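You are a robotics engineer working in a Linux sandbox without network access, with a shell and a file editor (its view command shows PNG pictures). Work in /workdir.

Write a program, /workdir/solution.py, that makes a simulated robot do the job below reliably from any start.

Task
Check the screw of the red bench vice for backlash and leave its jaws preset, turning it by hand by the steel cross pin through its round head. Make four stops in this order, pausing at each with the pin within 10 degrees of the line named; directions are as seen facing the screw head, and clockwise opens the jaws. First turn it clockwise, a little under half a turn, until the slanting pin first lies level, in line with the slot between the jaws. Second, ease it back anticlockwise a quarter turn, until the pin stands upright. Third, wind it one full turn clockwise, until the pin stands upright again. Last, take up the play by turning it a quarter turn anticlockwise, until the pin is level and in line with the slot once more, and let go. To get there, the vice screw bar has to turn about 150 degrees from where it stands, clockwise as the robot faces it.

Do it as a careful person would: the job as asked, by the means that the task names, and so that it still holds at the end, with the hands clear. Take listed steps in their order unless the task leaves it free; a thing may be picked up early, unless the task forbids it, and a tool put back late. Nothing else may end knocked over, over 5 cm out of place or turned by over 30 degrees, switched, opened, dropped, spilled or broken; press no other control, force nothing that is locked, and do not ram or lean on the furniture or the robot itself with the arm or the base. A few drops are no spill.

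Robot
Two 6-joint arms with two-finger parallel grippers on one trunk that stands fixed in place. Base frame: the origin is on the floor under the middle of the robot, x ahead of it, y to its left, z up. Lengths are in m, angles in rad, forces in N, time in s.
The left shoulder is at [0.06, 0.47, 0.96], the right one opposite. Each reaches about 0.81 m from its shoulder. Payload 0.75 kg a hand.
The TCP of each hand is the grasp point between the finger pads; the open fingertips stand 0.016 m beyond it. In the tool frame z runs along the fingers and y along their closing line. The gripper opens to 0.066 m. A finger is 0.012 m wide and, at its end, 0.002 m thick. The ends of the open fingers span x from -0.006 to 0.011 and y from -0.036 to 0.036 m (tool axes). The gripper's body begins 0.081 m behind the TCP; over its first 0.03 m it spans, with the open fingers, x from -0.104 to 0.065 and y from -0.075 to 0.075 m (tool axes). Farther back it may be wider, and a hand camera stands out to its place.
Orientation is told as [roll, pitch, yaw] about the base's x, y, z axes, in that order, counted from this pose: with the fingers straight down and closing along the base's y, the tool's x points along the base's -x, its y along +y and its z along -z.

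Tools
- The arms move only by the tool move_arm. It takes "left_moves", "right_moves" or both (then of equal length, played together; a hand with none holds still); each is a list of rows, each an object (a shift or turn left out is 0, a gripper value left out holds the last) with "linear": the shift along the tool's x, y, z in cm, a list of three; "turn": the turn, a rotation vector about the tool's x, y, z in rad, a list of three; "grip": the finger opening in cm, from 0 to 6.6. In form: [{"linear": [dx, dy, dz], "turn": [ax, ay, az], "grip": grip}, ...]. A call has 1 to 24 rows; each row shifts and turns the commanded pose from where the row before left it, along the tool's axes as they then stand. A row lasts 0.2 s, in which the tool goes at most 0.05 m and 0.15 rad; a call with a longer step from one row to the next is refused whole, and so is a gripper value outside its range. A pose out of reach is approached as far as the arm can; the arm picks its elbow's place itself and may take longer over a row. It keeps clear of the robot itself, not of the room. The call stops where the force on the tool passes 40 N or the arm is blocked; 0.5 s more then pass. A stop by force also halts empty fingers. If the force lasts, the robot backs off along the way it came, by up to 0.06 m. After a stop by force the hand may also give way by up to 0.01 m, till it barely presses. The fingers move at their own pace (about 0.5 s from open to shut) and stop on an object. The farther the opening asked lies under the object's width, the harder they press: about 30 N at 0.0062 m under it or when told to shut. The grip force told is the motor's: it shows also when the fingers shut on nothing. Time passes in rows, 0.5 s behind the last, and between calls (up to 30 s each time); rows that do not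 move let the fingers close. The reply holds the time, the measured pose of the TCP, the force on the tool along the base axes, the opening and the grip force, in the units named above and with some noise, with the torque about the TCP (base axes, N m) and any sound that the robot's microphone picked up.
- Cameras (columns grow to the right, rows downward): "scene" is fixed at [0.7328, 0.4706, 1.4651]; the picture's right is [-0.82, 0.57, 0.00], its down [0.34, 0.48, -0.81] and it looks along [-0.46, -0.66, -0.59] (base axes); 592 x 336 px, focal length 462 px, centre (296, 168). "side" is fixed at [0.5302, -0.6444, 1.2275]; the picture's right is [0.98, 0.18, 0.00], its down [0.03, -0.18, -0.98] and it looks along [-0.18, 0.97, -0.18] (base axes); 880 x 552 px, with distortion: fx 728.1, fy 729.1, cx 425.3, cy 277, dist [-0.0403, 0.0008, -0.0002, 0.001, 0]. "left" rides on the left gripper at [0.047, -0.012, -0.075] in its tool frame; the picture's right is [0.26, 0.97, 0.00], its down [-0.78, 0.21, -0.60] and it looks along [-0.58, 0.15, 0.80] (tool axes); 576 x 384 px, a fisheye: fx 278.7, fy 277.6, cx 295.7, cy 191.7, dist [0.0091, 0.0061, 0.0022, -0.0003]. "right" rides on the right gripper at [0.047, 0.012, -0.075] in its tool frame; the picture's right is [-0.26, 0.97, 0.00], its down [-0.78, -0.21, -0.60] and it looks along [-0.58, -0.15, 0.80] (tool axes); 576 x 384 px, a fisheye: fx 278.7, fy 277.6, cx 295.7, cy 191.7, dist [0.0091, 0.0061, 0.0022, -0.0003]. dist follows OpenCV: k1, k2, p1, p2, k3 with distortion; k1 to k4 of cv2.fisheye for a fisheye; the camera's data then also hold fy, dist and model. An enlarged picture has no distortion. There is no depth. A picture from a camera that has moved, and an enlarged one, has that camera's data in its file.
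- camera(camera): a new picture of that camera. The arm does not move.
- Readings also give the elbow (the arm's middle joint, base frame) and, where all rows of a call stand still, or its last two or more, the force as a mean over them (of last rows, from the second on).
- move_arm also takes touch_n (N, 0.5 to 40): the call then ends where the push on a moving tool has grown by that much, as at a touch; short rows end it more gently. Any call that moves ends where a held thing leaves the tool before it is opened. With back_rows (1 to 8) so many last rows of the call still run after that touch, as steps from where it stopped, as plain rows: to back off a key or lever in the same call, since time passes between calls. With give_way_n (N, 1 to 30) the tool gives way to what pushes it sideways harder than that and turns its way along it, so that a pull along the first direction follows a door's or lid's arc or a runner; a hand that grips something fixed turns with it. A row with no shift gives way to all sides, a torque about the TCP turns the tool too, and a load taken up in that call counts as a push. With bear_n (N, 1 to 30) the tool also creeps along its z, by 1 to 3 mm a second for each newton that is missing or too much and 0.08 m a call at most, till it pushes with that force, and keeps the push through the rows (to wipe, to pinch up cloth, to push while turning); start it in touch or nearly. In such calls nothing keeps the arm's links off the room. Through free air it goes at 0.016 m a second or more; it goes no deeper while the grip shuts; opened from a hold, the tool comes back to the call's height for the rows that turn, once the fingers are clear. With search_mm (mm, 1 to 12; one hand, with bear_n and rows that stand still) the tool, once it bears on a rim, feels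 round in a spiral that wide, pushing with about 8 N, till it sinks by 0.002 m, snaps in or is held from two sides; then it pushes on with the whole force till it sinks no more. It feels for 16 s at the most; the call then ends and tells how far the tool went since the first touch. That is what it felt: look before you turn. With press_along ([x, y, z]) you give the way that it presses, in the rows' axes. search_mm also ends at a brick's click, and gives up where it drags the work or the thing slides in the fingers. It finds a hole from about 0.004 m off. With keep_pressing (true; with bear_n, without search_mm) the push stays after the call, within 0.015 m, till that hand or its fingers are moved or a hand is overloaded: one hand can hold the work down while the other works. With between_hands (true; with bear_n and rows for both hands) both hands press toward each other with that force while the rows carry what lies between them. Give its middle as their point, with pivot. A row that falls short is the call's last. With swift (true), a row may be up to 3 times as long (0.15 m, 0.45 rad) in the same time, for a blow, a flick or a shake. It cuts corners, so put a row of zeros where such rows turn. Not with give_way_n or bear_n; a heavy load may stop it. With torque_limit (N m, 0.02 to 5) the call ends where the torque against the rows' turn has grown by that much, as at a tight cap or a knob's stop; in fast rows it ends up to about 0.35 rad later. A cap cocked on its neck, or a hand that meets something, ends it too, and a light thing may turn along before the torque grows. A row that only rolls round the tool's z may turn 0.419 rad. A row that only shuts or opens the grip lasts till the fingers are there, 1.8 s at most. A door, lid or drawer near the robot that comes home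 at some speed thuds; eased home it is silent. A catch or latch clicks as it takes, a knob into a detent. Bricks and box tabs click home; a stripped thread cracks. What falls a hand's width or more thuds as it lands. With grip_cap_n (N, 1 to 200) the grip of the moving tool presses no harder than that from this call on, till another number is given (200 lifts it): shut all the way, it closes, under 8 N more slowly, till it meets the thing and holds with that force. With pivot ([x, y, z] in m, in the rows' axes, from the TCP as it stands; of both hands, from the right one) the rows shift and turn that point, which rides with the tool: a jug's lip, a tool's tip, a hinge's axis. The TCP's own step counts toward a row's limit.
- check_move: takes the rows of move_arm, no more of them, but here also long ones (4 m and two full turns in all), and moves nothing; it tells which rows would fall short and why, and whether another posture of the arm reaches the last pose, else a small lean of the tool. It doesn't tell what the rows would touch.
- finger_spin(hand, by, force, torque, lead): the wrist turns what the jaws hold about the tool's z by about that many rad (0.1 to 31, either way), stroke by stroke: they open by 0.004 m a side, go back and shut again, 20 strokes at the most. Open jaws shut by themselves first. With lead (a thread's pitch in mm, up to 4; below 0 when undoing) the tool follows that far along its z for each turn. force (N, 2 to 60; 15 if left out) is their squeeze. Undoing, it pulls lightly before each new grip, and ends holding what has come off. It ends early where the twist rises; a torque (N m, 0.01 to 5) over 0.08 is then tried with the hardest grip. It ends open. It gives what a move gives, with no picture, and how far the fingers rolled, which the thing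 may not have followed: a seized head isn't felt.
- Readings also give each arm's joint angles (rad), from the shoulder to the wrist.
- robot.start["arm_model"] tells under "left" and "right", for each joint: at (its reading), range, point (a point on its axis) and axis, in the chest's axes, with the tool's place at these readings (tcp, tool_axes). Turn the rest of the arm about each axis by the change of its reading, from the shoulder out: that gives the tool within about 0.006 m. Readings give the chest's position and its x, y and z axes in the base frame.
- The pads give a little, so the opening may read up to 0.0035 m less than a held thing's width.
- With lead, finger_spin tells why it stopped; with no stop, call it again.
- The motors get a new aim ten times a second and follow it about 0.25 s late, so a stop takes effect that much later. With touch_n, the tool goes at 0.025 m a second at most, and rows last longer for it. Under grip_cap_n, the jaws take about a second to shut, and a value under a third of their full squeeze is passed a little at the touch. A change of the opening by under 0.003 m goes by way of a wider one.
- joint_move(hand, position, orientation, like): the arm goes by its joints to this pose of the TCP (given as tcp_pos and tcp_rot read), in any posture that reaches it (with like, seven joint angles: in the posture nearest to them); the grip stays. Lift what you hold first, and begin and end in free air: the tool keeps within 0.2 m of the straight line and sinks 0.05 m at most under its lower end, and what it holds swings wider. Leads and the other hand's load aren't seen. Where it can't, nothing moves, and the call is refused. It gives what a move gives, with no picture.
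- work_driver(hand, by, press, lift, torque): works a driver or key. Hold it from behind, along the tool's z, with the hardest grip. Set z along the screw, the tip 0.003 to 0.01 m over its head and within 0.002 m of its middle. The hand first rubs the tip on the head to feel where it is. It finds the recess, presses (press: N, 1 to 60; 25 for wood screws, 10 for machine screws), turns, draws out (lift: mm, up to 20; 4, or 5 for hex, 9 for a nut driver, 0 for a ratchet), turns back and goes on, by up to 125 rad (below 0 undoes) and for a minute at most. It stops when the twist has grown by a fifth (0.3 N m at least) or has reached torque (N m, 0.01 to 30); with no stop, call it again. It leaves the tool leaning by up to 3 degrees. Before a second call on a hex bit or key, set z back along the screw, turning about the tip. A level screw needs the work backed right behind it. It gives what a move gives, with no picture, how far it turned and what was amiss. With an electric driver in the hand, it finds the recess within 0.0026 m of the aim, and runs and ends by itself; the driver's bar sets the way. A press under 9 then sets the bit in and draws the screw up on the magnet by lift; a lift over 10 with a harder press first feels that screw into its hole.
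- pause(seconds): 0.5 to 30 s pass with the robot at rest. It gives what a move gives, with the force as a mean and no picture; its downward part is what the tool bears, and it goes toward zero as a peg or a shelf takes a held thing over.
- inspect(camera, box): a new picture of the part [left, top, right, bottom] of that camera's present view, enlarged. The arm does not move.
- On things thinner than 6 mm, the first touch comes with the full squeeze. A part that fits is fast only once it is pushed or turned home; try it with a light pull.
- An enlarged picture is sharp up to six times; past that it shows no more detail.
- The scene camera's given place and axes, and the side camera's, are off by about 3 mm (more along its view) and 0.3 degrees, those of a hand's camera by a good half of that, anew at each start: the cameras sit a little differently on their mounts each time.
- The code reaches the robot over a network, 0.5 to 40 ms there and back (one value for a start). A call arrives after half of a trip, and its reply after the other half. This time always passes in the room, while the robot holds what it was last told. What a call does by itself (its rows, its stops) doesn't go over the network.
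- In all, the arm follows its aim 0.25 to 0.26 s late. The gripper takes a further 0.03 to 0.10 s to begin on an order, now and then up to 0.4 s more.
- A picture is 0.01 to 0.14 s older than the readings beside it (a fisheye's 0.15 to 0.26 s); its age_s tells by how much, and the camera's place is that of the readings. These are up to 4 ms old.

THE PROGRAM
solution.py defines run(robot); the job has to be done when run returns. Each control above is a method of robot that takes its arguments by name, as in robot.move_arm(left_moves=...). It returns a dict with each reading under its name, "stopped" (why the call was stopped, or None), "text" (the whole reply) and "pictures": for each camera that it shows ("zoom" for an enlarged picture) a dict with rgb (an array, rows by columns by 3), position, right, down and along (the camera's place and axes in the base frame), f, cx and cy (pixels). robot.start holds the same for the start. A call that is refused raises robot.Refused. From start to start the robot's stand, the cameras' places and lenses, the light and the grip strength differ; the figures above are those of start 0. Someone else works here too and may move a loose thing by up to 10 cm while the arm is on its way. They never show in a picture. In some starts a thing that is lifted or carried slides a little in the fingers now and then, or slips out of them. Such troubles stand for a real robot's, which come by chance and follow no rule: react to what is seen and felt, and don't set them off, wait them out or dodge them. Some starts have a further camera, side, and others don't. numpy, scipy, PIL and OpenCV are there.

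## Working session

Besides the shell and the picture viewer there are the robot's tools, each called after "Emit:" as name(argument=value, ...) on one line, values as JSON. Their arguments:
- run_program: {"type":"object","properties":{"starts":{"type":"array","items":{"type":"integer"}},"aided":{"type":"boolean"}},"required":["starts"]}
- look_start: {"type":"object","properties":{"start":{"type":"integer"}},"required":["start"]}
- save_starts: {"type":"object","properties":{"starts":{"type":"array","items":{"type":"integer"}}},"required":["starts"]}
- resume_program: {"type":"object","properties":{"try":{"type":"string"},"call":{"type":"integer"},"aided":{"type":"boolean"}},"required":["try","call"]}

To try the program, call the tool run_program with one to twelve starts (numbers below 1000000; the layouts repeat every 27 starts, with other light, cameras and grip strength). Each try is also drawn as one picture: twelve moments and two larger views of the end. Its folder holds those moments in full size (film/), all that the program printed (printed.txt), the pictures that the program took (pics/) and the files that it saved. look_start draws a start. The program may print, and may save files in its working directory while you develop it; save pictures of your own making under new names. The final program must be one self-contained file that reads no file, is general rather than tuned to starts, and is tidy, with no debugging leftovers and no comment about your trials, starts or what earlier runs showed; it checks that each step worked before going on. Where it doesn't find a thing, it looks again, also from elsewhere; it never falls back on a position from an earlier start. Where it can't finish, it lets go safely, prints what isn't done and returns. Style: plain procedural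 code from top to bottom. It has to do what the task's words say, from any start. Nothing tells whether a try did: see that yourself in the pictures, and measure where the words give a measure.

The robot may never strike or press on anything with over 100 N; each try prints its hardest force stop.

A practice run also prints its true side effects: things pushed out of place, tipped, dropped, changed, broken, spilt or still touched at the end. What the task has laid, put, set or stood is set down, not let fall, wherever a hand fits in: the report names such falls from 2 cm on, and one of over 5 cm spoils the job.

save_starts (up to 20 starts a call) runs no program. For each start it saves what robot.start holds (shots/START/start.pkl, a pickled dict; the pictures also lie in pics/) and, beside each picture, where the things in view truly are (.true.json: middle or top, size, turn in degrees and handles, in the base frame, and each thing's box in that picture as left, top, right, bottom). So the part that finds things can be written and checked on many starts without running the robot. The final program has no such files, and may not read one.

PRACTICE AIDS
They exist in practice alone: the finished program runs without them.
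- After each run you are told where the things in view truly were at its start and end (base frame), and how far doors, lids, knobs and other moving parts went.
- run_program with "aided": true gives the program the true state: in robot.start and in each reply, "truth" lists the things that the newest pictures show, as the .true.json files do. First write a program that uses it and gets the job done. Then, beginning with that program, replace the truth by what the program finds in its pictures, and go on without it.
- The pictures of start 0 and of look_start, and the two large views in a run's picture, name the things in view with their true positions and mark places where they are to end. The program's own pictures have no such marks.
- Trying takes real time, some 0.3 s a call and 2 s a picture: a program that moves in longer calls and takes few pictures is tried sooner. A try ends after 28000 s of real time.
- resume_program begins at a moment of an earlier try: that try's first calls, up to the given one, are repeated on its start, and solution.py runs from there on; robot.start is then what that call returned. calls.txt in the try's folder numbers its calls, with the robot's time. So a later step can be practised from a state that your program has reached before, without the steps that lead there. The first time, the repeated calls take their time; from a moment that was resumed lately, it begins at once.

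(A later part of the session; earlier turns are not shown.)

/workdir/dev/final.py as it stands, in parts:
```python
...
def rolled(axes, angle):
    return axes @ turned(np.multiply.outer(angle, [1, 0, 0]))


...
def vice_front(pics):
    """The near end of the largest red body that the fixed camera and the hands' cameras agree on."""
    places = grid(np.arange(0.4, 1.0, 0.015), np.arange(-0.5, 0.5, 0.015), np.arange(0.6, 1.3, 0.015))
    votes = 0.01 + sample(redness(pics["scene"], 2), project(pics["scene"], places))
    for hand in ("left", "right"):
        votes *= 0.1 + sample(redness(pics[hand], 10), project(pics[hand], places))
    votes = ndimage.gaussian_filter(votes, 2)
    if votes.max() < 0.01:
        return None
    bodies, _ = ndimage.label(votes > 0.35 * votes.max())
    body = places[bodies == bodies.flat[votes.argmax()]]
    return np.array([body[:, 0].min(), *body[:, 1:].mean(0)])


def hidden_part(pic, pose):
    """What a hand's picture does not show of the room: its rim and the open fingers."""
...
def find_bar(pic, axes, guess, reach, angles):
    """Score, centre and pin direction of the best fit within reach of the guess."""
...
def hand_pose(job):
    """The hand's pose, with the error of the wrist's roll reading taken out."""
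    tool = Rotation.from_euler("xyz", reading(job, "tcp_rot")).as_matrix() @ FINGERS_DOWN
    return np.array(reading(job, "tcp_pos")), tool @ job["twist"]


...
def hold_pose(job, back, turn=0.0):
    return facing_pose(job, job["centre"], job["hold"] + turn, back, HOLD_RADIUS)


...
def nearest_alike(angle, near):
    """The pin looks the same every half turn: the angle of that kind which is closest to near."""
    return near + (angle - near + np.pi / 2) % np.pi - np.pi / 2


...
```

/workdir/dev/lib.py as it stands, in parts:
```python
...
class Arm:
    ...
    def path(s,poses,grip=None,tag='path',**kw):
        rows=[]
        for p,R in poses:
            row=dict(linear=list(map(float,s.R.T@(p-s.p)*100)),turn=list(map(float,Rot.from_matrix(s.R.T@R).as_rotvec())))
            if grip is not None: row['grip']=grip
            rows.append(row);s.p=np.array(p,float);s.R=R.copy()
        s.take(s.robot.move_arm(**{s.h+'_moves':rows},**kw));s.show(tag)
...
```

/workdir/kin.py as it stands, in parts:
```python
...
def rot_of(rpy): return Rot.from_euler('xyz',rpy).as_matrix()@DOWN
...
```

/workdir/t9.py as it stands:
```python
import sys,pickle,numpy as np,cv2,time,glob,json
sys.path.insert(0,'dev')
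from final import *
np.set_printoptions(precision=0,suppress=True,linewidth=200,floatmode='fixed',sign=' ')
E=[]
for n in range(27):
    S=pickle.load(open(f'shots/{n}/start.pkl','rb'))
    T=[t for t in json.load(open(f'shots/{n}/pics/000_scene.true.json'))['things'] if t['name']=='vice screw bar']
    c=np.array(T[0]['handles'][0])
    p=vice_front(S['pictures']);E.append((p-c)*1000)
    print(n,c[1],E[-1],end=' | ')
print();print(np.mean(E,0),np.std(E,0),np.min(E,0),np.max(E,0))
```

```bash
cd /workdir; for t in 0.25 0.15 0.1; do sed "s/0.35 \* votes/$t * votes/" dev/final.py > dev/ftmp.py; sed 's/from final/from ftmp/' t9.py > /tmp/t9.py; python /tmp/t9.py | tail -1; done
cat > t10.py <<'E'
import sys,pickle,numpy as np,cv2,time,glob
sys.path.insert(0,'dev')
from final import *
from kin import rot_of
np.set_printoptions(precision=1,suppress=True,linewidth=200,floatmode='fixed',sign=' ')
rng=np.random.default_rng(1)
tag=sys.argv[1];reach=float(sys.argv[2]);span=int(sys.argv[3]);pert=float(sys.argv[4]);R=[]
for run in sorted(glob.glob('runs/00[67]*')):
  L=pickle.load(open(run+'/log.pkl','rb'));Fi=pickle.load(open(run+'/fit.pkl','rb'))
  good=[(f,x) for f,x in zip(Fi,L) if f[0]>0.24]
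  axes=Rotation.from_rotvec(np.median([Rotation.from_matrix(f[3]).as_rotvec() for f,x in good],0)).as_matrix()
  cm=np.mean([f[1]-x['truth']['handles'][0] for f,x in good if x['tag']=='near'],0)
  o=[]
  for x,f in zip(L,Fi):
    if x['tag']!=tag: continue
    pic=dict(x['pic']);r=x['r'];h=x['h'];T=x['truth']
    tcp=np.array(r[h+'_tcp_pos']);tool=rot_of(r[h+'_tcp_rot'])
    pic['hidden']=hidden_part(pic,(tcp,tool))
    c0=f[1] if f[0]>0.24 else np.array(T['handles'][0])+cm;a0=np.radians(T['now'])
    t0=time.time()
    sc,c,u=find_bar(pic,axes,c0+rng.uniform(-pert,pert,3),reach,a0+np.radians(rng.uniform(-.7,.7)*span+np.arange(-span,span+1,3)))
    u=u@axes;da=np.degrees(nearest_alike(np.arctan2(u[2],u[1]),a0)-a0)
    R.append((sc,da,*(c-c0)*1000,time.time()-t0));o.append('%.2f(%.2f)/%.1f/%.0f'%(sc,f[0],da,np.linalg.norm(c-c0)*1000))
  print(run[9:],*o)
R=np.array(R);print(tag,R.mean(0),R.std(0),np.abs(R).max(0),R[:,0].min())
E
( (python t10.py first 0.11 90 0.06;python t10.py near 0.012 12 0.006) > my/a.txt & (python t10.py off 0.03 90 0.015; python t10.py held 0.01 15 0.002) > my/b.txt; wait); cat my/a.txt my/b.txt
```

```text
[  8.   0.  12.] [ 19.  15.  23.] [-11. -26. -44.] [ 49.  33.  45.]
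[-1.  0. 12.] [ 12.  15.  22.] [-11. -28. -40.] [ 19.  34.  44.]
[-13.   0.  12.] [ 12.  15.  21.] [-26. -28. -38.] [  4.  35.  44.]
start0 0.42(0.42)/0.7/0
start1 0.33(0.33)/-0.4/1
start10 0.41(0.43)/-0.1/4
start12 0.40(0.40)/-0.0/0
start17 0.37(0.37)/0.5/1
start2 0.34(0.34)/-0.1/0
start23 0.40(0.40)/-0.0/0
start3 0.30(0.30)/-0.6/1
start4 0.40(0.40)/-0.2/0
start6 0.44(0.44)/0.4/0
start8 0.43(0.43)/-0.5/0
start9 0.47(0.47)/-0.2/0
first [ 0.4 -0.0  0.4  0.1 -0.0  3.3] [ 0.0  0.4  1.3  0.1  0.2  1.3] [ 0.5  0.7  4.4  0.5  0.6  5.7] 0.2969527895988983
start0 0.42(0.42)/0.1/0 0.40(0.40)/-0.1/0 0.42(0.42)/0.1/0 0.40(0.39)/0.1/0 0.42(0.42)/-0.0/0 0.36(0.36)/-0.1/0
start1 0.35(0.35)/0.0/0 0.39(0.39)/-0.4/0 0.41(0.41)/-0.1/0 0.28(0.28)/-0.3/0
start10 0.35(0.35)/0.2/0 0.40(0.40)/-0.5/0 0.41(0.41)/0.0/0 0.30(0.30)/-0.3/0
start12 0.41(0.39)/-0.1/0 0.40(0.40)/-0.4/0 0.39(0.39)/-0.1/0 0.36(0.36)/-0.2/0 0.42(0.42)/-0.0/0 0.34(0.34)/-0.1/0
start17 0.34(0.34)/-0.3/0 0.23(0.23)/-0.3/5 0.35(0.35)/-0.2/0 0.37(0.11)/-0.2/0
start2 0.38(0.37)/0.7/0 0.40(0.40)/-0.2/0 0.41(0.41)/0.4/0 0.29(0.29)/-1.0/0
start23 0.35(0.35)/-0.0/0 0.37(0.37)/-0.4/0 0.45(0.45)/-0.2/0 0.30(0.30)/-0.3/0
start3 0.35(0.35)/0.2/0 0.30(0.30)/-0.0/0 0.23(0.23)/0.0/1 0.09(0.07)/-12.2/15 0.09(0.08)/-0.6/13 0.23(0.23)/0.6/2
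start4 0.37(0.37)/-0.1/0 0.42(0.42)/0.3/0 0.44(0.44)/-0.1/0 0.34(0.34)/0.0/0
start6 0.42(0.42)/-0.1/0 0.41(0.41)/0.2/0 0.41(0.41)/-0.6/0 0.39(0.39)/0.4/0 0.40(0.40)/-0.7/0 0.36(0.36)/-0.3/0
start8 0.38(0.38)/0.2/0 0.41(0.41)/-0.5/0 0.48(0.48)/-0.0/0 0.35(0.35)/-0.5/0
start9 0.43(0.43)/0.2/0 0.40(0.40)/0.4/0 0.42(0.42)/-0.1/0 0.42(0.42)/0.5/0 0.38(0.38)/-0.2/0 0.34(0.34)/-0.2/0
near [ 0.4 -0.3  0.5 -0.1 -0.1  0.7] [ 0.1  1.6  2.5  0.6  0.8  0.1] [  0.5  12.2  14.5   3.6   4.8   1.1] 0.08849275402811078
start0 0.45(0.45)/0.1/0 0.42(0.42)/0.4/0 0.43(0.43)/0.2/0 0.43(0.43)/0.2/1 0.44(0.44)/0.1/0 0.43(0.43)/0.2/0
start1 0.41(0.41)/0.0/2 0.42(0.42)/-0.5/0 0.44(0.44)/0.0/0 0.35(0.35)/-0.2/0
start10 0.39(0.39)/0.1/0 0.41(0.41)/-0.5/0 0.42(0.42)/0.1/0 0.38(0.38)/-0.3/0
start12 0.44(0.44)/-0.2/0 0.39(0.39)/0.1/0 0.42(0.42)/0.1/0 0.45(0.45)/-0.0/0 0.46(0.46)/0.1/0 0.40(0.40)/0.1/0
start17 0.41(0.41)/0.1/0 0.41(0.41)/0.5/0 0.38(0.38)/0.2/0 0.29(0.06)/0.5/6
start2 0.44(0.44)/0.3/0 0.42(0.42)/-0.6/0 0.42(0.42)/0.2/0 0.37(0.37)/-0.3/0
start23 0.45(0.45)/0.1/0 0.42(0.42)/-0.3/0 0.47(0.47)/-0.0/0 0.37(0.37)/-0.2/0
start3 0.49(0.49)/-0.3/0 0.33(0.33)/0.3/0 0.40(0.40)/-0.1/0 0.19(0.07)/14.1/32 0.23(0.08)/-0.4/3 0.21(0.21)/-0.6/4
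start4 0.46(0.46)/-0.3/0 0.45(0.45)/0.0/0 0.47(0.47)/-0.2/0 0.38(0.38)/0.0/0
start6 0.43(0.43)/0.1/0 0.44(0.44)/0.6/0 0.44(0.44)/-0.3/0 0.45(0.45)/0.6/0 0.43(0.43)/-0.5/0 0.44(0.44)/-0.1/0
start8 0.45(0.45)/0.1/0 0.43(0.43)/-0.5/0 0.48(0.48)/-0.0/0 0.39(0.39)/-0.5/0
start9 0.47(0.47)/-0.1/0 0.44(0.44)/0.5/0 0.43(0.43)/-0.1/0 0.44(0.44)/0.5/0 0.45(0.44)/-0.1/0 0.41(0.41)/-0.0/0
off [ 0.4  0.2  0.1 -0.3 -0.5  1.4] [ 0.1  1.9  0.5  2.3  3.5  0.2] [  0.5  14.1   3.4  16.7  26.8   2.2] 0.18536804083476988
start0 0.36(0.07)/0.1/1 0.31(0.07)/0.0/2 0.34(0.08)/0.0/1 0.34(0.08)/0.0/2 0.31(0.08)/0.1/2 0.36(0.07)/0.0/2 0.33(0.06)/-0.0/2 0.30(0.06)/-0.0/1
start1 0.28(0.06)/0.0/2 0.29(0.06)/-0.4/3 0.31(0.07)/-0.1/3 0.28(0.06)/-0.5/2 0.37(0.09)/-0.2/2 0.24(0.07)/-0.5/2 0.23(0.06)/-0.3/3
start10 0.28(0.07)/0.1/3 0.29(0.06)/-0.6/5 0.31(0.08)/0.1/4 0.29(0.07)/-0.6/5 0.38(0.08)/0.0/4 0.22(0.06)/-0.5/5 0.19(0.06)/-0.4/5
start12 0.31(0.07)/-0.2/3 0.31(0.07)/0.1/4 0.30(0.07)/-0.1/3 0.32(0.07)/-0.1/2 0.30(0.07)/-0.2/2 0.33(0.09)/-0.1/2 0.30(0.06)/-0.2/2 0.28(0.07)/0.0/2
start17 0.33(0.07)/-0.2/1 0.27(0.07)/0.0/4 0.20(0.09)/-0.4/4 0.20(0.06)/-1.5/11 0.17(0.08)/0.3/1 0.25(0.08)/-0.0/3 0.28(0.11)/-0.3/0
start2 0.23(0.07)/0.3/3 0.28(0.06)/-0.4/5 0.29(0.08)/0.5/4 0.30(0.06)/-0.3/6 0.34(0.08)/0.4/5 0.28(0.06)/-0.2/7 0.29(0.06)/-0.1/6
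start23 0.25(0.05)/-0.1/3 0.25(0.06)/-0.6/3 0.28(0.07)/-0.1/1 0.22(0.06)/-0.3/1 0.34(0.10)/-0.1/1 0.22(0.07)/-0.2/1 0.20(0.06)/-0.4/1
start3 0.20(0.09)/-0.1/1 0.24(0.10)/0.3/1 0.16(0.06)/-0.4/1 0.04(0.05)/-1.1/26 0.08(0.06)/-17.5/20 0.10(0.08)/-0.0/3 0.09(0.08)/0.6/3 0.04(0.05)/20.4/15
start4 0.22(0.06)/-0.3/5 0.24(0.11)/0.1/5 0.28(0.08)/0.0/5 0.25(0.08)/0.1/4 0.36(0.11)/-0.1/4 0.28(0.08)/0.1/4 0.27(0.09)/-0.0/4
start6 0.33(0.08)/-0.0/1 0.34(0.06)/0.3/1 0.33(0.08)/0.2/2 0.27(0.07)/-0.7/2 0.28(0.08)/0.3/1 0.34(0.08)/-0.7/2 0.31(0.07)/0.2/2 0.25(0.06)/-2.2/3
start8 0.31(0.06)/0.2/3 0.29(0.06)/-0.6/3 0.33(0.07)/0.0/2 0.32(0.07)/-0.5/3 0.39(0.09)/0.0/2 0.27(0.06)/-0.4/3 0.30(0.06)/-0.5/3
start9 0.23(0.07)/0.4/2 0.26(0.08)/0.3/5 0.23(0.07)/0.3/3 0.24(0.09)/0.2/3 0.21(0.09)/0.1/3 0.30(0.09)/-0.1/2 0.29(0.07)/0.3/3 0.22(0.08)/-0.1/2
held [ 0.3 -0.1  0.6 -0.1 -0.4  0.8] [ 0.1  2.9  2.7  2.6  3.3  0.1] [  0.4  20.4  14.9  14.0  21.4   1.0] 0.04164598045309374
```

```bash
cd /workdir; sed -i "s/0.35 \* votes/0.15 * votes/" dev/final.py
cat > dev/spy.py <<'E'


import pickle, sys
_run=run; _LOG=[]; _J={}
class Spy:
    def __init__(s,robot): s.r=robot; s.start=robot.start; s.Refused=robot.Refused
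    def __getattr__(s,name):
        def call(**kw):
            r=getattr(s.r,name)(**kw)
            t=[x for x in r.get('truth',[]) if x['name']=='vice screw bar']
            f=sys._getframe(1);st=[];job=None
            while f and f.f_code.co_name!='run':
                st.append(f.f_code.co_name);job=f.f_locals.get('job',job);f=f.f_back
            _LOG.append(dict(name=name,kw=kw,stack=st,truth=t[0] if t else None,r={k:v for k,v in r.items() if k not in('truth',) and (k!='pictures' or name=='camera')},job={k:v for k,v in (job or {}).items() if k not in('reply','levels','to do')}))
            return r
        return call
_find=find_bar
def find_bar(pic,axes,guess,reach,angles):
    out=_find(pic,axes,guess,reach,angles)
    _LOG.append(dict(name='fit',out=out,guess=guess,axes=axes,pic={k:v for k,v in pic.items() if k!='rgb' and k!='hidden'}))
    return out
def run(robot):
    try: _run(Spy(robot))
    finally: pickle.dump(_LOG,open('log.pkl','wb'))
E
cat > tr.py <<'E'
import sys,pickle,numpy as np
sys.path.insert(0,'dev')
from final import *
np.set_printoptions(precision=1,suppress=True,linewidth=220,floatmode='fixed',sign=' ')
L=pickle.load(open(sys.argv[1]+'/log.pkl','rb'))
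a,b=(int(sys.argv[2]),int(sys.argv[3])) if len(sys.argv)>2 else (0,10000)
n=0
for x in L:
    if x['name']!='fit': n+=1
    if not a<=n<=b: continue
    if x['name']=='fit':
        sc,c,u=x['out'];u=u@x['axes'];print('      fit %.2f'%sc,'dc',(c-x['guess'])*1000,'ang %.1f'%(np.degrees(np.arctan2(u[2],u[1]))%180),'axes',np.degrees(Rotation.from_matrix(x['axes']).as_rotvec()));continue
    if x['name']=='camera': continue
    j=dict(x['job']);j['reply']=x['r'];h=j['hand']
    p,R=hand_pose(j);F=rolled(j['axes'],j['hold']);hp=hold_pose(j,0)
    rel=j['axes'].T@R
    print(n,'%5.1f'%x['r']['clock'],'/'.join(s for s in x['stack'][:4] if s not in('follow','<genexpr>','turn_to','make_stops'))[:26].ljust(26),'off',(p-hp[0])@F*1000,'roll %.1f'%np.degrees(np.arctan2(rel[2,0],rel[1,0])),'F %.0f'%np.linalg.norm(x['r'][h+'_wrist_force']),'gap %.1f/%.0f'%(x['r'][h+'_finger_gap']*1000,x['r'][h+'_finger_force']),x['truth']['now'] if x['truth'] else '',(x['r']['stopped'] or '')[:90])
E
cat dev/final.py dev/spy.py > solution.py
```

```text
(no output)
```

Emit:
run_program(starts=[3,17], aided=true)

```text
start 3: the program ran to its end; ended at 156 s after 124 calls; force stops 0; side effects: none; picture: runs/008_start3/film.png
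truly, at the start (base frame, m): vice screw bar middle [0.578, 0.03, 0.946], turned to 1470.0 degrees (shut 0.0, open 200.0); vice jaw middle [0.653, 0.03, 0.97], slid to 0.0245 (shut 0.0, open 0.08)
truly, at the end (base frame, m): vice screw bar middle [0.573, 0.03, 0.946], turned to 1799.6 degrees (shut 0.0, open 200.0); vice jaw middle [0.648, 0.03, 0.97], slid to 0.03 (shut 0.0, open 0.08); gauge power button middle [0.743, -0.215, 0.964], slid to -0.0 (shut 0.0, open 0.002)
truly, parts that move: vice screw bar turns from 0 (shut) to 200 (open) degrees: 1470 at the start, 1470 to 1889.8 on the way, 1799.6 at the end; vice jaw slides from 0 (shut) to 80 (open) mm: 24.5 at the start, 24.5 to 31.5 on the way, 30 at the end; gauge power button slides from 0 (shut) to 2 (open) mm: -0 at the start, -0 to -0 on the way, -0 at the end; left bench drawer slides from 0 (shut) to 415 (open) mm: 0 at the start, 0 to 0 on the way, 0 at the end
first stop (level): -0.1 degrees off the line
second stop (upright): +0.1 degrees off the line
third stop (upright): +0.2 degrees off the line
last stop (level): -0.1 degrees off the line
let go: -0.4 degrees off the line
Done.

start 17: the program ran to its end; ended at 128 s after 94 calls; force stops 0; side effects: none; picture: runs/008_start17/film.png
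truly, at the start (base frame, m): vice screw bar middle [0.578, -0.07, 0.946], turned to 1470.0 degrees (shut 0.0, open 200.0); vice jaw middle [0.653, -0.07, 0.97], slid to 0.0245 (shut 0.0, open 0.08)
truly, at the end (base frame, m): vice screw bar middle [0.573, -0.07, 0.946], turned to 1801.0 degrees (shut 0.0, open 200.0); vice jaw middle [0.648, -0.07, 0.97], slid to 0.03 (shut 0.0, open 0.08); gauge power button middle [0.743, -0.315, 0.964], slid to -0.0 (shut 0.0, open 0.002); length gauge middle [0.768, -0.433, 0.95], turned -90.0 degrees
truly, parts that move: vice screw bar turns from 0 (shut) to 200 (open) degrees: 1470 at the start, 1470 to 1889.9 on the way, 1801 at the end; vice jaw slides from 0 (shut) to 80 (open) mm: 24.5 at the start, 24.5 to 31.5 on the way, 30 at the end; gauge power button slides from 0 (shut) to 2 (open) mm: -0 at the start, -0 to -0 on the way, -0 at the end; left bench drawer slides from 0 (shut) to 415 (open) mm: 0 at the start, 0 to 0 on the way, 0 at the end
first stop (level): +1.0 degrees off the line
second stop (upright): -0.0 degrees off the line
third stop (upright): -0.3 degrees off the line
last stop (level): +0.8 degrees off the line
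let go: +0.8 degrees off the line
Done.
```

```bash
cd /workdir; python tr.py runs/008_start3
```

```text
1   5.5 find_vice                  off [-159.8  -41.3    0.7] roll 15.6 F 4 gap 66.1/0 1470.0 
2   7.8 find_vice                  off [-159.6  -42.8    0.3] roll 89.0 F 5 gap 66.1/0 1470.0 
3   8.8 hand_picture/find_vice     off [-159.6  -42.9    0.3] roll 89.3 F 5 gap 66.1/0 1470.0 
5   9.8 settle/find_pin            off [-159.5  -43.1    0.1] roll 90.0 F 9 gap 66.1/0 1470.0 
6  10.9 hand_picture/measure/find_ off [-159.5  -43.3    0.2] roll 90.1 F 9 gap 66.1/0 1470.0 
      fit 0.33 dc [-12.4 -57.7 -16.1] ang 29.9 axes [ 0.1 -1.8 -4.1]
8  16.6 swing                      off [-51.7 -27.0 -38.9] roll 31.0 F 5 gap 66.1/0 1470.0 
9  17.3 settle/swing               off [-51.5  -2.0  -4.7] roll 30.5 F 20 gap 66.1/0 1470.0 
10  18.0 settle/swing               off [-49.4  -0.1  -2.0] roll 29.6 F 18 gap 66.1/0 1470.0 
11  19.1 hand_picture/measure/swing off [-49.3   0.1  -1.6] roll 29.5 F 16 gap 66.1/0 1470.0 
      fit 0.44 dc [-2.9 10.6  0.2] ang 30.3 axes [ 0.4 -2.6 -4.4]
13  21.5 take_hold                  off [-39.5  -3.9  -2.2] roll 30.6 F 17 gap 66.1/0 1470.0 
14  22.2 take_hold                  off [-32.3  -1.3  -5.3] roll 30.9 F 5 gap 66.1/0 1470.0 
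15  23.0 take_hold                  off [-26.3   0.9   1.2] roll 30.1 F 14 gap 66.1/0 1470.0 
16  23.7 take_hold                  off [-17.8   6.9  10.4] roll 29.1 F 23 gap 66.1/0 1470.0 
17  24.4 settle/take_hold           off [-13.3   0.2   2.0] roll 30.0 F 25 gap 66.1/0 1470.0 
18  25.5 hand_picture/measure/take_ off [-13.0   0.0   2.1] roll 29.8 F 25 gap 66.1/0 1470.0 
      fit 0.40 dc [-1.2  1.8 -1.8] ang 30.3 axes [ 0.7 -3.4 -4.6]
20  27.2 take_hold                  off [-8.2  0.3  1.3] roll 30.4 F 15 gap 66.1/0 1470.0 
21  27.9 take_hold                  off [-4.4 -0.1 -1.4] roll 30.6 F 25 gap 66.1/0 1470.0 
22  28.7 settle/take_hold           off [-0.7 -0.1  1.4] roll 30.3 F 25 gap 66.1/0 1470.0 
23  29.4 settle/take_hold           off [ 0.8  0.2 -1.3] roll 30.4 F 23 gap 66.1/0 1470.0 
24  30.1 settle/take_hold           off [ 1.5  0.1 -0.1] roll 30.2 F 24 gap 66.1/0 1470.0 
25  30.9 settle/take_hold           off [ 1.5 -0.1 -0.1] roll 30.2 F 4 gap 66.1/0 1470.0 
26  31.6 settle/take_hold           off [ 0.3 -1.8 -4.0] roll 30.5 F 14 gap 66.1/0 1470.0 
27  32.3 settle/take_hold           off [-0.7 -3.1 -4.2] roll 30.7 F 6 gap 66.1/0 1470.0 
28  33.1 settle/take_hold           off [-1.0 -2.1 -4.3] roll 30.9 F 13 gap 66.1/0 1470.0 
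29  33.8 settle/take_hold           off [-0.5 -1.2 -2.5] roll 30.7 F 13 gap 66.1/0 1470.0 
30  36.9 set_grip/take_hold         off [-0.4 -0.7 -2.3] roll 30.6 F 12 gap 9.7/17 1471.0 
31  41.1 crank                      off [ -1.8 -82.0  24.7] roll 170.3 F 12 gap 9.7/16 1609.3 
32  42.1 hand_picture/measure/crank off [ 0.4 -1.7  4.9] roll 170.7 F 11 gap 9.7/16 1609.8 
      fit 0.26 dc [ 0.3  0.2 -7.3] ang 170.3 axes [ 0.7 -3.4 -4.6]
34  44.1 crank                      off [ 0.3 -2.2 12.4] roll -179.6 F 7 gap 9.7/16 1619.4 
35  45.1 hand_picture/measure/crank off [ 0.4 -0.7  5.0] roll -179.5 F 8 gap 9.7/16 1619.5 
      fit 0.31 dc [-0.1  0.7 -7.2] ang 179.9 axes [ 0.7 -3.4 -4.6]
37  48.7                            off [ 0.4 -0.7  5.0] roll -179.5 F 7 gap 9.7/17 1619.5 
38  51.4 crank                      off [  2.0 -37.8 -41.1] roll 100.3 F 5 gap 9.6/16 1539.8 
39  52.4 hand_picture/measure/crank off [ 0.6 -3.7  0.2] roll 99.8 F 5 gap 9.6/16 1539.3 
      fit 0.28 dc [-0.7 -1.6 -3.9] ang 99.9 axes [ 0.7 -3.4 -4.6]
41  54.3 crank                      off [ 0.8 -4.0 -7.3] roll 90.5 F 4 gap 9.6/16 1530.0 
42  55.3 hand_picture/measure/crank off [ 0.6 -3.4 -0.7] roll 90.2 F 5 gap 9.6/16 1529.7 
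      fit 0.28 dc [-1.0 -1.7 -3.1] ang 90.1 axes [ 0.7 -3.4 -4.6]
44  58.6                            off [ 0.6 -3.3 -0.7] roll 89.9 F 4 gap 9.6/16 1529.4 
45  59.8 set_grip/let_go            off [ 0.4 -2.7 -1.0] roll 89.9 F 3 gap 65.5/0 1529.4 
46  60.5 let_go                     off [-1.8 -2.0  1.1] roll 89.8 F 26 gap 65.5/0 1529.4 
47  61.2 let_go                     off [-5.6 -5.4 -0.1] roll 90.7 F 29 gap 65.5/0 1529.4 
48  62.0 let_go                     off [-9.7  1.2 -0.2] roll 89.9 F 28 gap 65.5/0 1529.4 
49  62.7 let_go                     off [-11.7   0.7   0.2] roll 90.1 F 29 gap 65.5/0 1529.4 
50  63.5 let_go                     off [-15.2  -0.3   0.3] roll 90.1 F 28 gap 65.5/0 1529.4 
51  64.2 let_go                     off [-22.1   0.9   0.6] roll 90.4 F 28 gap 65.5/0 1529.4 
52  64.9 let_go                     off [-29.7   0.2   0.1] roll 90.5 F 27 gap 65.5/0 1529.4 
53  65.7 let_go                     off [-39.9  -0.4  -0.4] roll 89.8 F 25 gap 65.5/0 1529.4 
54  66.4 settle/let_go              off [-49.9   0.9  -0.0] roll 90.0 F 25 gap 65.5/0 1529.4 
55  71.5 swing                      off [-52.3 -88.3  -1.7] roll -90.4 F 17 gap 65.5/0 1529.4 
56  72.5 settle/swing               off [-51.6  -1.1  -0.4] roll -90.2 F 4 gap 65.5/0 1529.4 
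57  73.5 hand_picture/measure/swing off [-51.3  -1.6  -0.5] roll -90.1 F 5 gap 65.5/0 1529.4 
      fit 0.42 dc [-0.5  1.0 -3.0] ang 89.4 axes [ 0.6 -2.6 -4.4]
59  75.8 take_hold                  off [-39.5 -16.8  -1.3] roll -91.5 F 21 gap 65.5/0 1529.4 
60  76.5 take_hold                  off [-32.0  -1.7   0.0] roll -91.3 F 23 gap 65.5/0 1529.4 
61  77.3 take_hold                  off [-24.5   0.3  -0.5] roll -90.3 F 23 gap 65.5/0 1529.4 
62  78.2 take_hold                  off [-19.0   0.1   0.1] roll -90.2 F 24 gap 65.5/0 1529.4 
63  78.9 settle/take_hold           off [-13.2  -0.2  -0.3] roll -90.8 F 23 gap 65.5/0 1529.4 
64  80.0 hand_picture/measure/take_ off [-12.9  -0.4  -0.4] roll -90.8 F 23 gap 65.5/0 1529.4 
      fit 0.40 dc [ 0.3  2.6 -0.5] ang 89.5 axes [ 0.7 -1.8 -4.1]
66  82.0 take_hold                  off [-8.6  1.9  0.1] roll -90.7 F 23 gap 65.5/0 1529.4 
67  82.7 take_hold                  off [-3.9 -0.5  0.8] roll -90.5 F 24 gap 65.5/0 1529.4 
68  83.4 settle/take_hold           off [-0.5 -0.3 -0.4] roll -90.5 F 25 gap 65.5/0 1529.4 
69  86.6 set_grip/take_hold         off [-0.0 -0.5 -1.0] roll -90.1 F 5 gap 9.9/17 1529.7 
70  91.7 crank                      off [ -3.0 -90.3  -2.4] roll 88.8 F 5 gap 9.9/13 1708.2 
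71  92.7 hand_picture/measure/crank off [ 0.0 -0.7  3.6] roll 89.3 F 6 gap 9.9/14 1708.7 
      fit 0.29 dc [-0.0 -5.6  0.8] ang 89.1 axes [ 0.7 -1.8 -4.1]
73  94.9 set_grip/let_go            off [ 1.9 -1.0  2.0] roll 89.5 F 15 gap 66.0/0 1708.8 
74  95.7 let_go                     off [-0.2 -9.8 -0.1] roll 90.0 F 17 gap 66.0/0 1708.8 
75  96.5 let_go                     off [ -6.3 -14.0  -0.2] roll 90.0 F 28 gap 66.0/0 1708.8 
76  97.2 let_go                     off [-8.3  0.5  0.6] roll 89.0 F 27 gap 66.0/0 1708.8 
77  97.9 let_go                     off [-12.5  -0.1   0.2] roll 89.2 F 28 gap 66.0/0 1708.8 
78  98.7 let_go                     off [-15.5  -0.4   0.8] roll 89.2 F 29 gap 66.0/0 1708.8 
79  99.4 let_go                     off [-22.2  -0.5  -0.6] roll 89.3 F 26 gap 66.0/0 1708.8 
80 100.1 let_go                     off [-29.4   1.3   0.1] roll 89.3 F 27 gap 66.0/0 1708.8 
81 100.9 let_go                     off [-39.9  -0.2   0.4] roll 88.7 F 26 gap 66.0/0 1708.8 
82 101.6 settle/let_go              off [-50.5   1.1   0.7] roll 88.8 F 25 gap 66.0/0 1708.8 
83 106.8 swing                      off [-52.5 -90.3  -4.4] roll -90.9 F 7 gap 66.0/0 1708.8 
84 107.6 settle/swing               off [-51.6  -3.2   0.0] roll -91.3 F 10 gap 66.0/0 1708.8 
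85 108.6 hand_picture/measure/swing off [-51.0  -4.2  -1.0] roll -91.3 F 10 gap 66.0/0 1708.8 
      fit 0.41 dc [-0.5 -2.8  0.7] ang 88.8 axes [ 0.6 -1.5 -4.1]
87 111.3 take_hold                  off [-41.1 -15.7  -1.9] roll -92.2 F 21 gap 66.0/0 1708.8 
88 112.1 take_hold                  off [-31.1  -1.2  -0.9] roll -91.2 F 23 gap 66.0/0 1708.8 
89 112.8 take_hold                  off [-25.0   0.7   0.1] roll -91.3 F 24 gap 66.0/0 1708.8 
90 113.5 take_hold                  off [-19.6   1.0   0.4] roll -91.2 F 23 gap 66.0/0 1708.8 
91 114.4 settle/take_hold           off [-12.6  -1.5   0.1] roll -91.3 F 24 gap 66.0/0 1708.8 
92 115.4 hand_picture/measure/take_ off [-12.0  -1.4  -0.4] roll -91.3 F 23 gap 66.0/0 1708.8 
      fit 0.41 dc [ 0.7  2.6 -0.6] ang 88.9 axes [ 0.7 -1.3 -4.1]
94 117.3 take_hold                  off [-8.6 -0.5  0.1] roll -90.9 F 24 gap 66.0/0 1708.8 
95 118.1 take_hold                  off [-4.4  0.1 -0.4] roll -90.9 F 24 gap 66.0/0 1708.8 
96 118.8 settle/take_hold           off [ 0.1  0.1  1.1] roll -90.9 F 25 gap 66.0/0 1708.8 
97 121.9 set_grip/take_hold         off [ 0.6  0.8 -0.7] roll -90.7 F 19 gap 10.1/17 1709.3 
98 126.9 crank                      off [ -2.7 -91.2   3.6] roll 81.1 F 5 gap 10.0/16 1880.5 
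99 127.9 hand_picture/measure/crank off [ 0.2  0.1  3.3] roll 81.5 F 5 gap 10.0/16 1880.9 
      fit 0.33 dc [ 0.6 -5.5  0.4] ang 81.5 axes [ 0.7 -1.3 -4.1]
101 129.9 crank                      off [ 0.3 -0.4  9.4] roll 89.9 F 8 gap 10.0/16 1889.3 
102 130.9 hand_picture/measure/crank off [ 0.5  0.5  3.1] roll 90.3 F 7 gap 10.0/16 1889.7 
      fit 0.30 dc [-0.4 -5.5  0.7] ang 90.2 axes [ 0.7 -1.3 -4.1]
104 134.4                            off [ 0.5  0.5  2.9] roll 90.4 F 7 gap 10.0/16 1889.8 
105 137.1 crank                      off [  1.8 -38.0 -43.4] roll 8.6 F 20 gap 10.0/13 1808.3 
106 138.2 hand_picture/measure/crank off [ 0.5 -1.6  0.7] roll 8.0 F 18 gap 10.0/14 1807.8 
      fit 0.28 dc [-0.1 -2.0  3.6] ang 8.0 axes [ 0.7 -1.3 -4.1]
108 140.2 crank                      off [ 0.8 -2.0 -4.8] roll 0.2 F 12 gap 10.0/14 1800.1 
109 141.2 hand_picture/measure/crank off [ 0.6 -1.7  0.8] roll -0.1 F 17 gap 10.0/13 1799.7 
      fit 0.27 dc [-0.0 -1.7  3.6] ang 179.9 axes [ 0.7 -1.3 -4.1]
111 144.8                            off [ 0.7 -1.7  1.0] roll -0.2 F 15 gap 10.0/13 1799.6 
112 145.9 set_grip/let_go/recover    off [ 2.0 -0.8 -0.4] roll 0.2 F 18 gap 65.9/0 1799.6 
113 146.6 let_go/recover             off [-0.8  1.7 -9.8] roll 0.8 F 17 gap 65.9/0 1799.6 
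114 147.4 let_go/recover             off [ -6.5  -1.9 -14.3] roll 0.9 F 27 gap 65.9/0 1799.6 
115 148.1 let_go/recover             off [-9.7  1.0  0.8] roll 0.0 F 26 gap 65.9/0 1799.6 
116 148.8 let_go/recover             off [-11.8  -0.2   1.0] roll -0.1 F 25 gap 65.9/0 1799.6 
117 149.6 let_go/recover             off [-15.9  -0.6  -1.6] roll 0.0 F 26 gap 65.9/0 1799.6 
118 150.3 let_go/recover             off [-21.8  -0.0  -0.7] roll 0.1 F 27 gap 65.9/0 1799.6 
119 151.0 let_go/recover             off [-29.6   0.5   2.0] roll -0.2 F 26 gap 65.9/0 1799.6 
120 151.8 let_go/recover             off [-40.6  -0.6   0.6] roll -0.2 F 25 gap 65.9/0 1799.6 
121 152.5 settle/let_go/recover      off [-49.6   0.2  -0.0] roll -0.1 F 24 gap 65.9/0 1799.6 
122 153.5 hand_picture/measure/recov off [-50.4  -0.1   0.0] roll -0.2 F 23 gap 65.9/0 1799.6 
      fit 0.39 dc [-0.3 -4.8  4.9] ang 179.6 axes [ 0.6 -1.5 -4.0]
124 156.3 settle/withdraw            off [-133.3    4.8   -1.0] roll -0.1 F 22 gap 65.9/0 1799.6 
```

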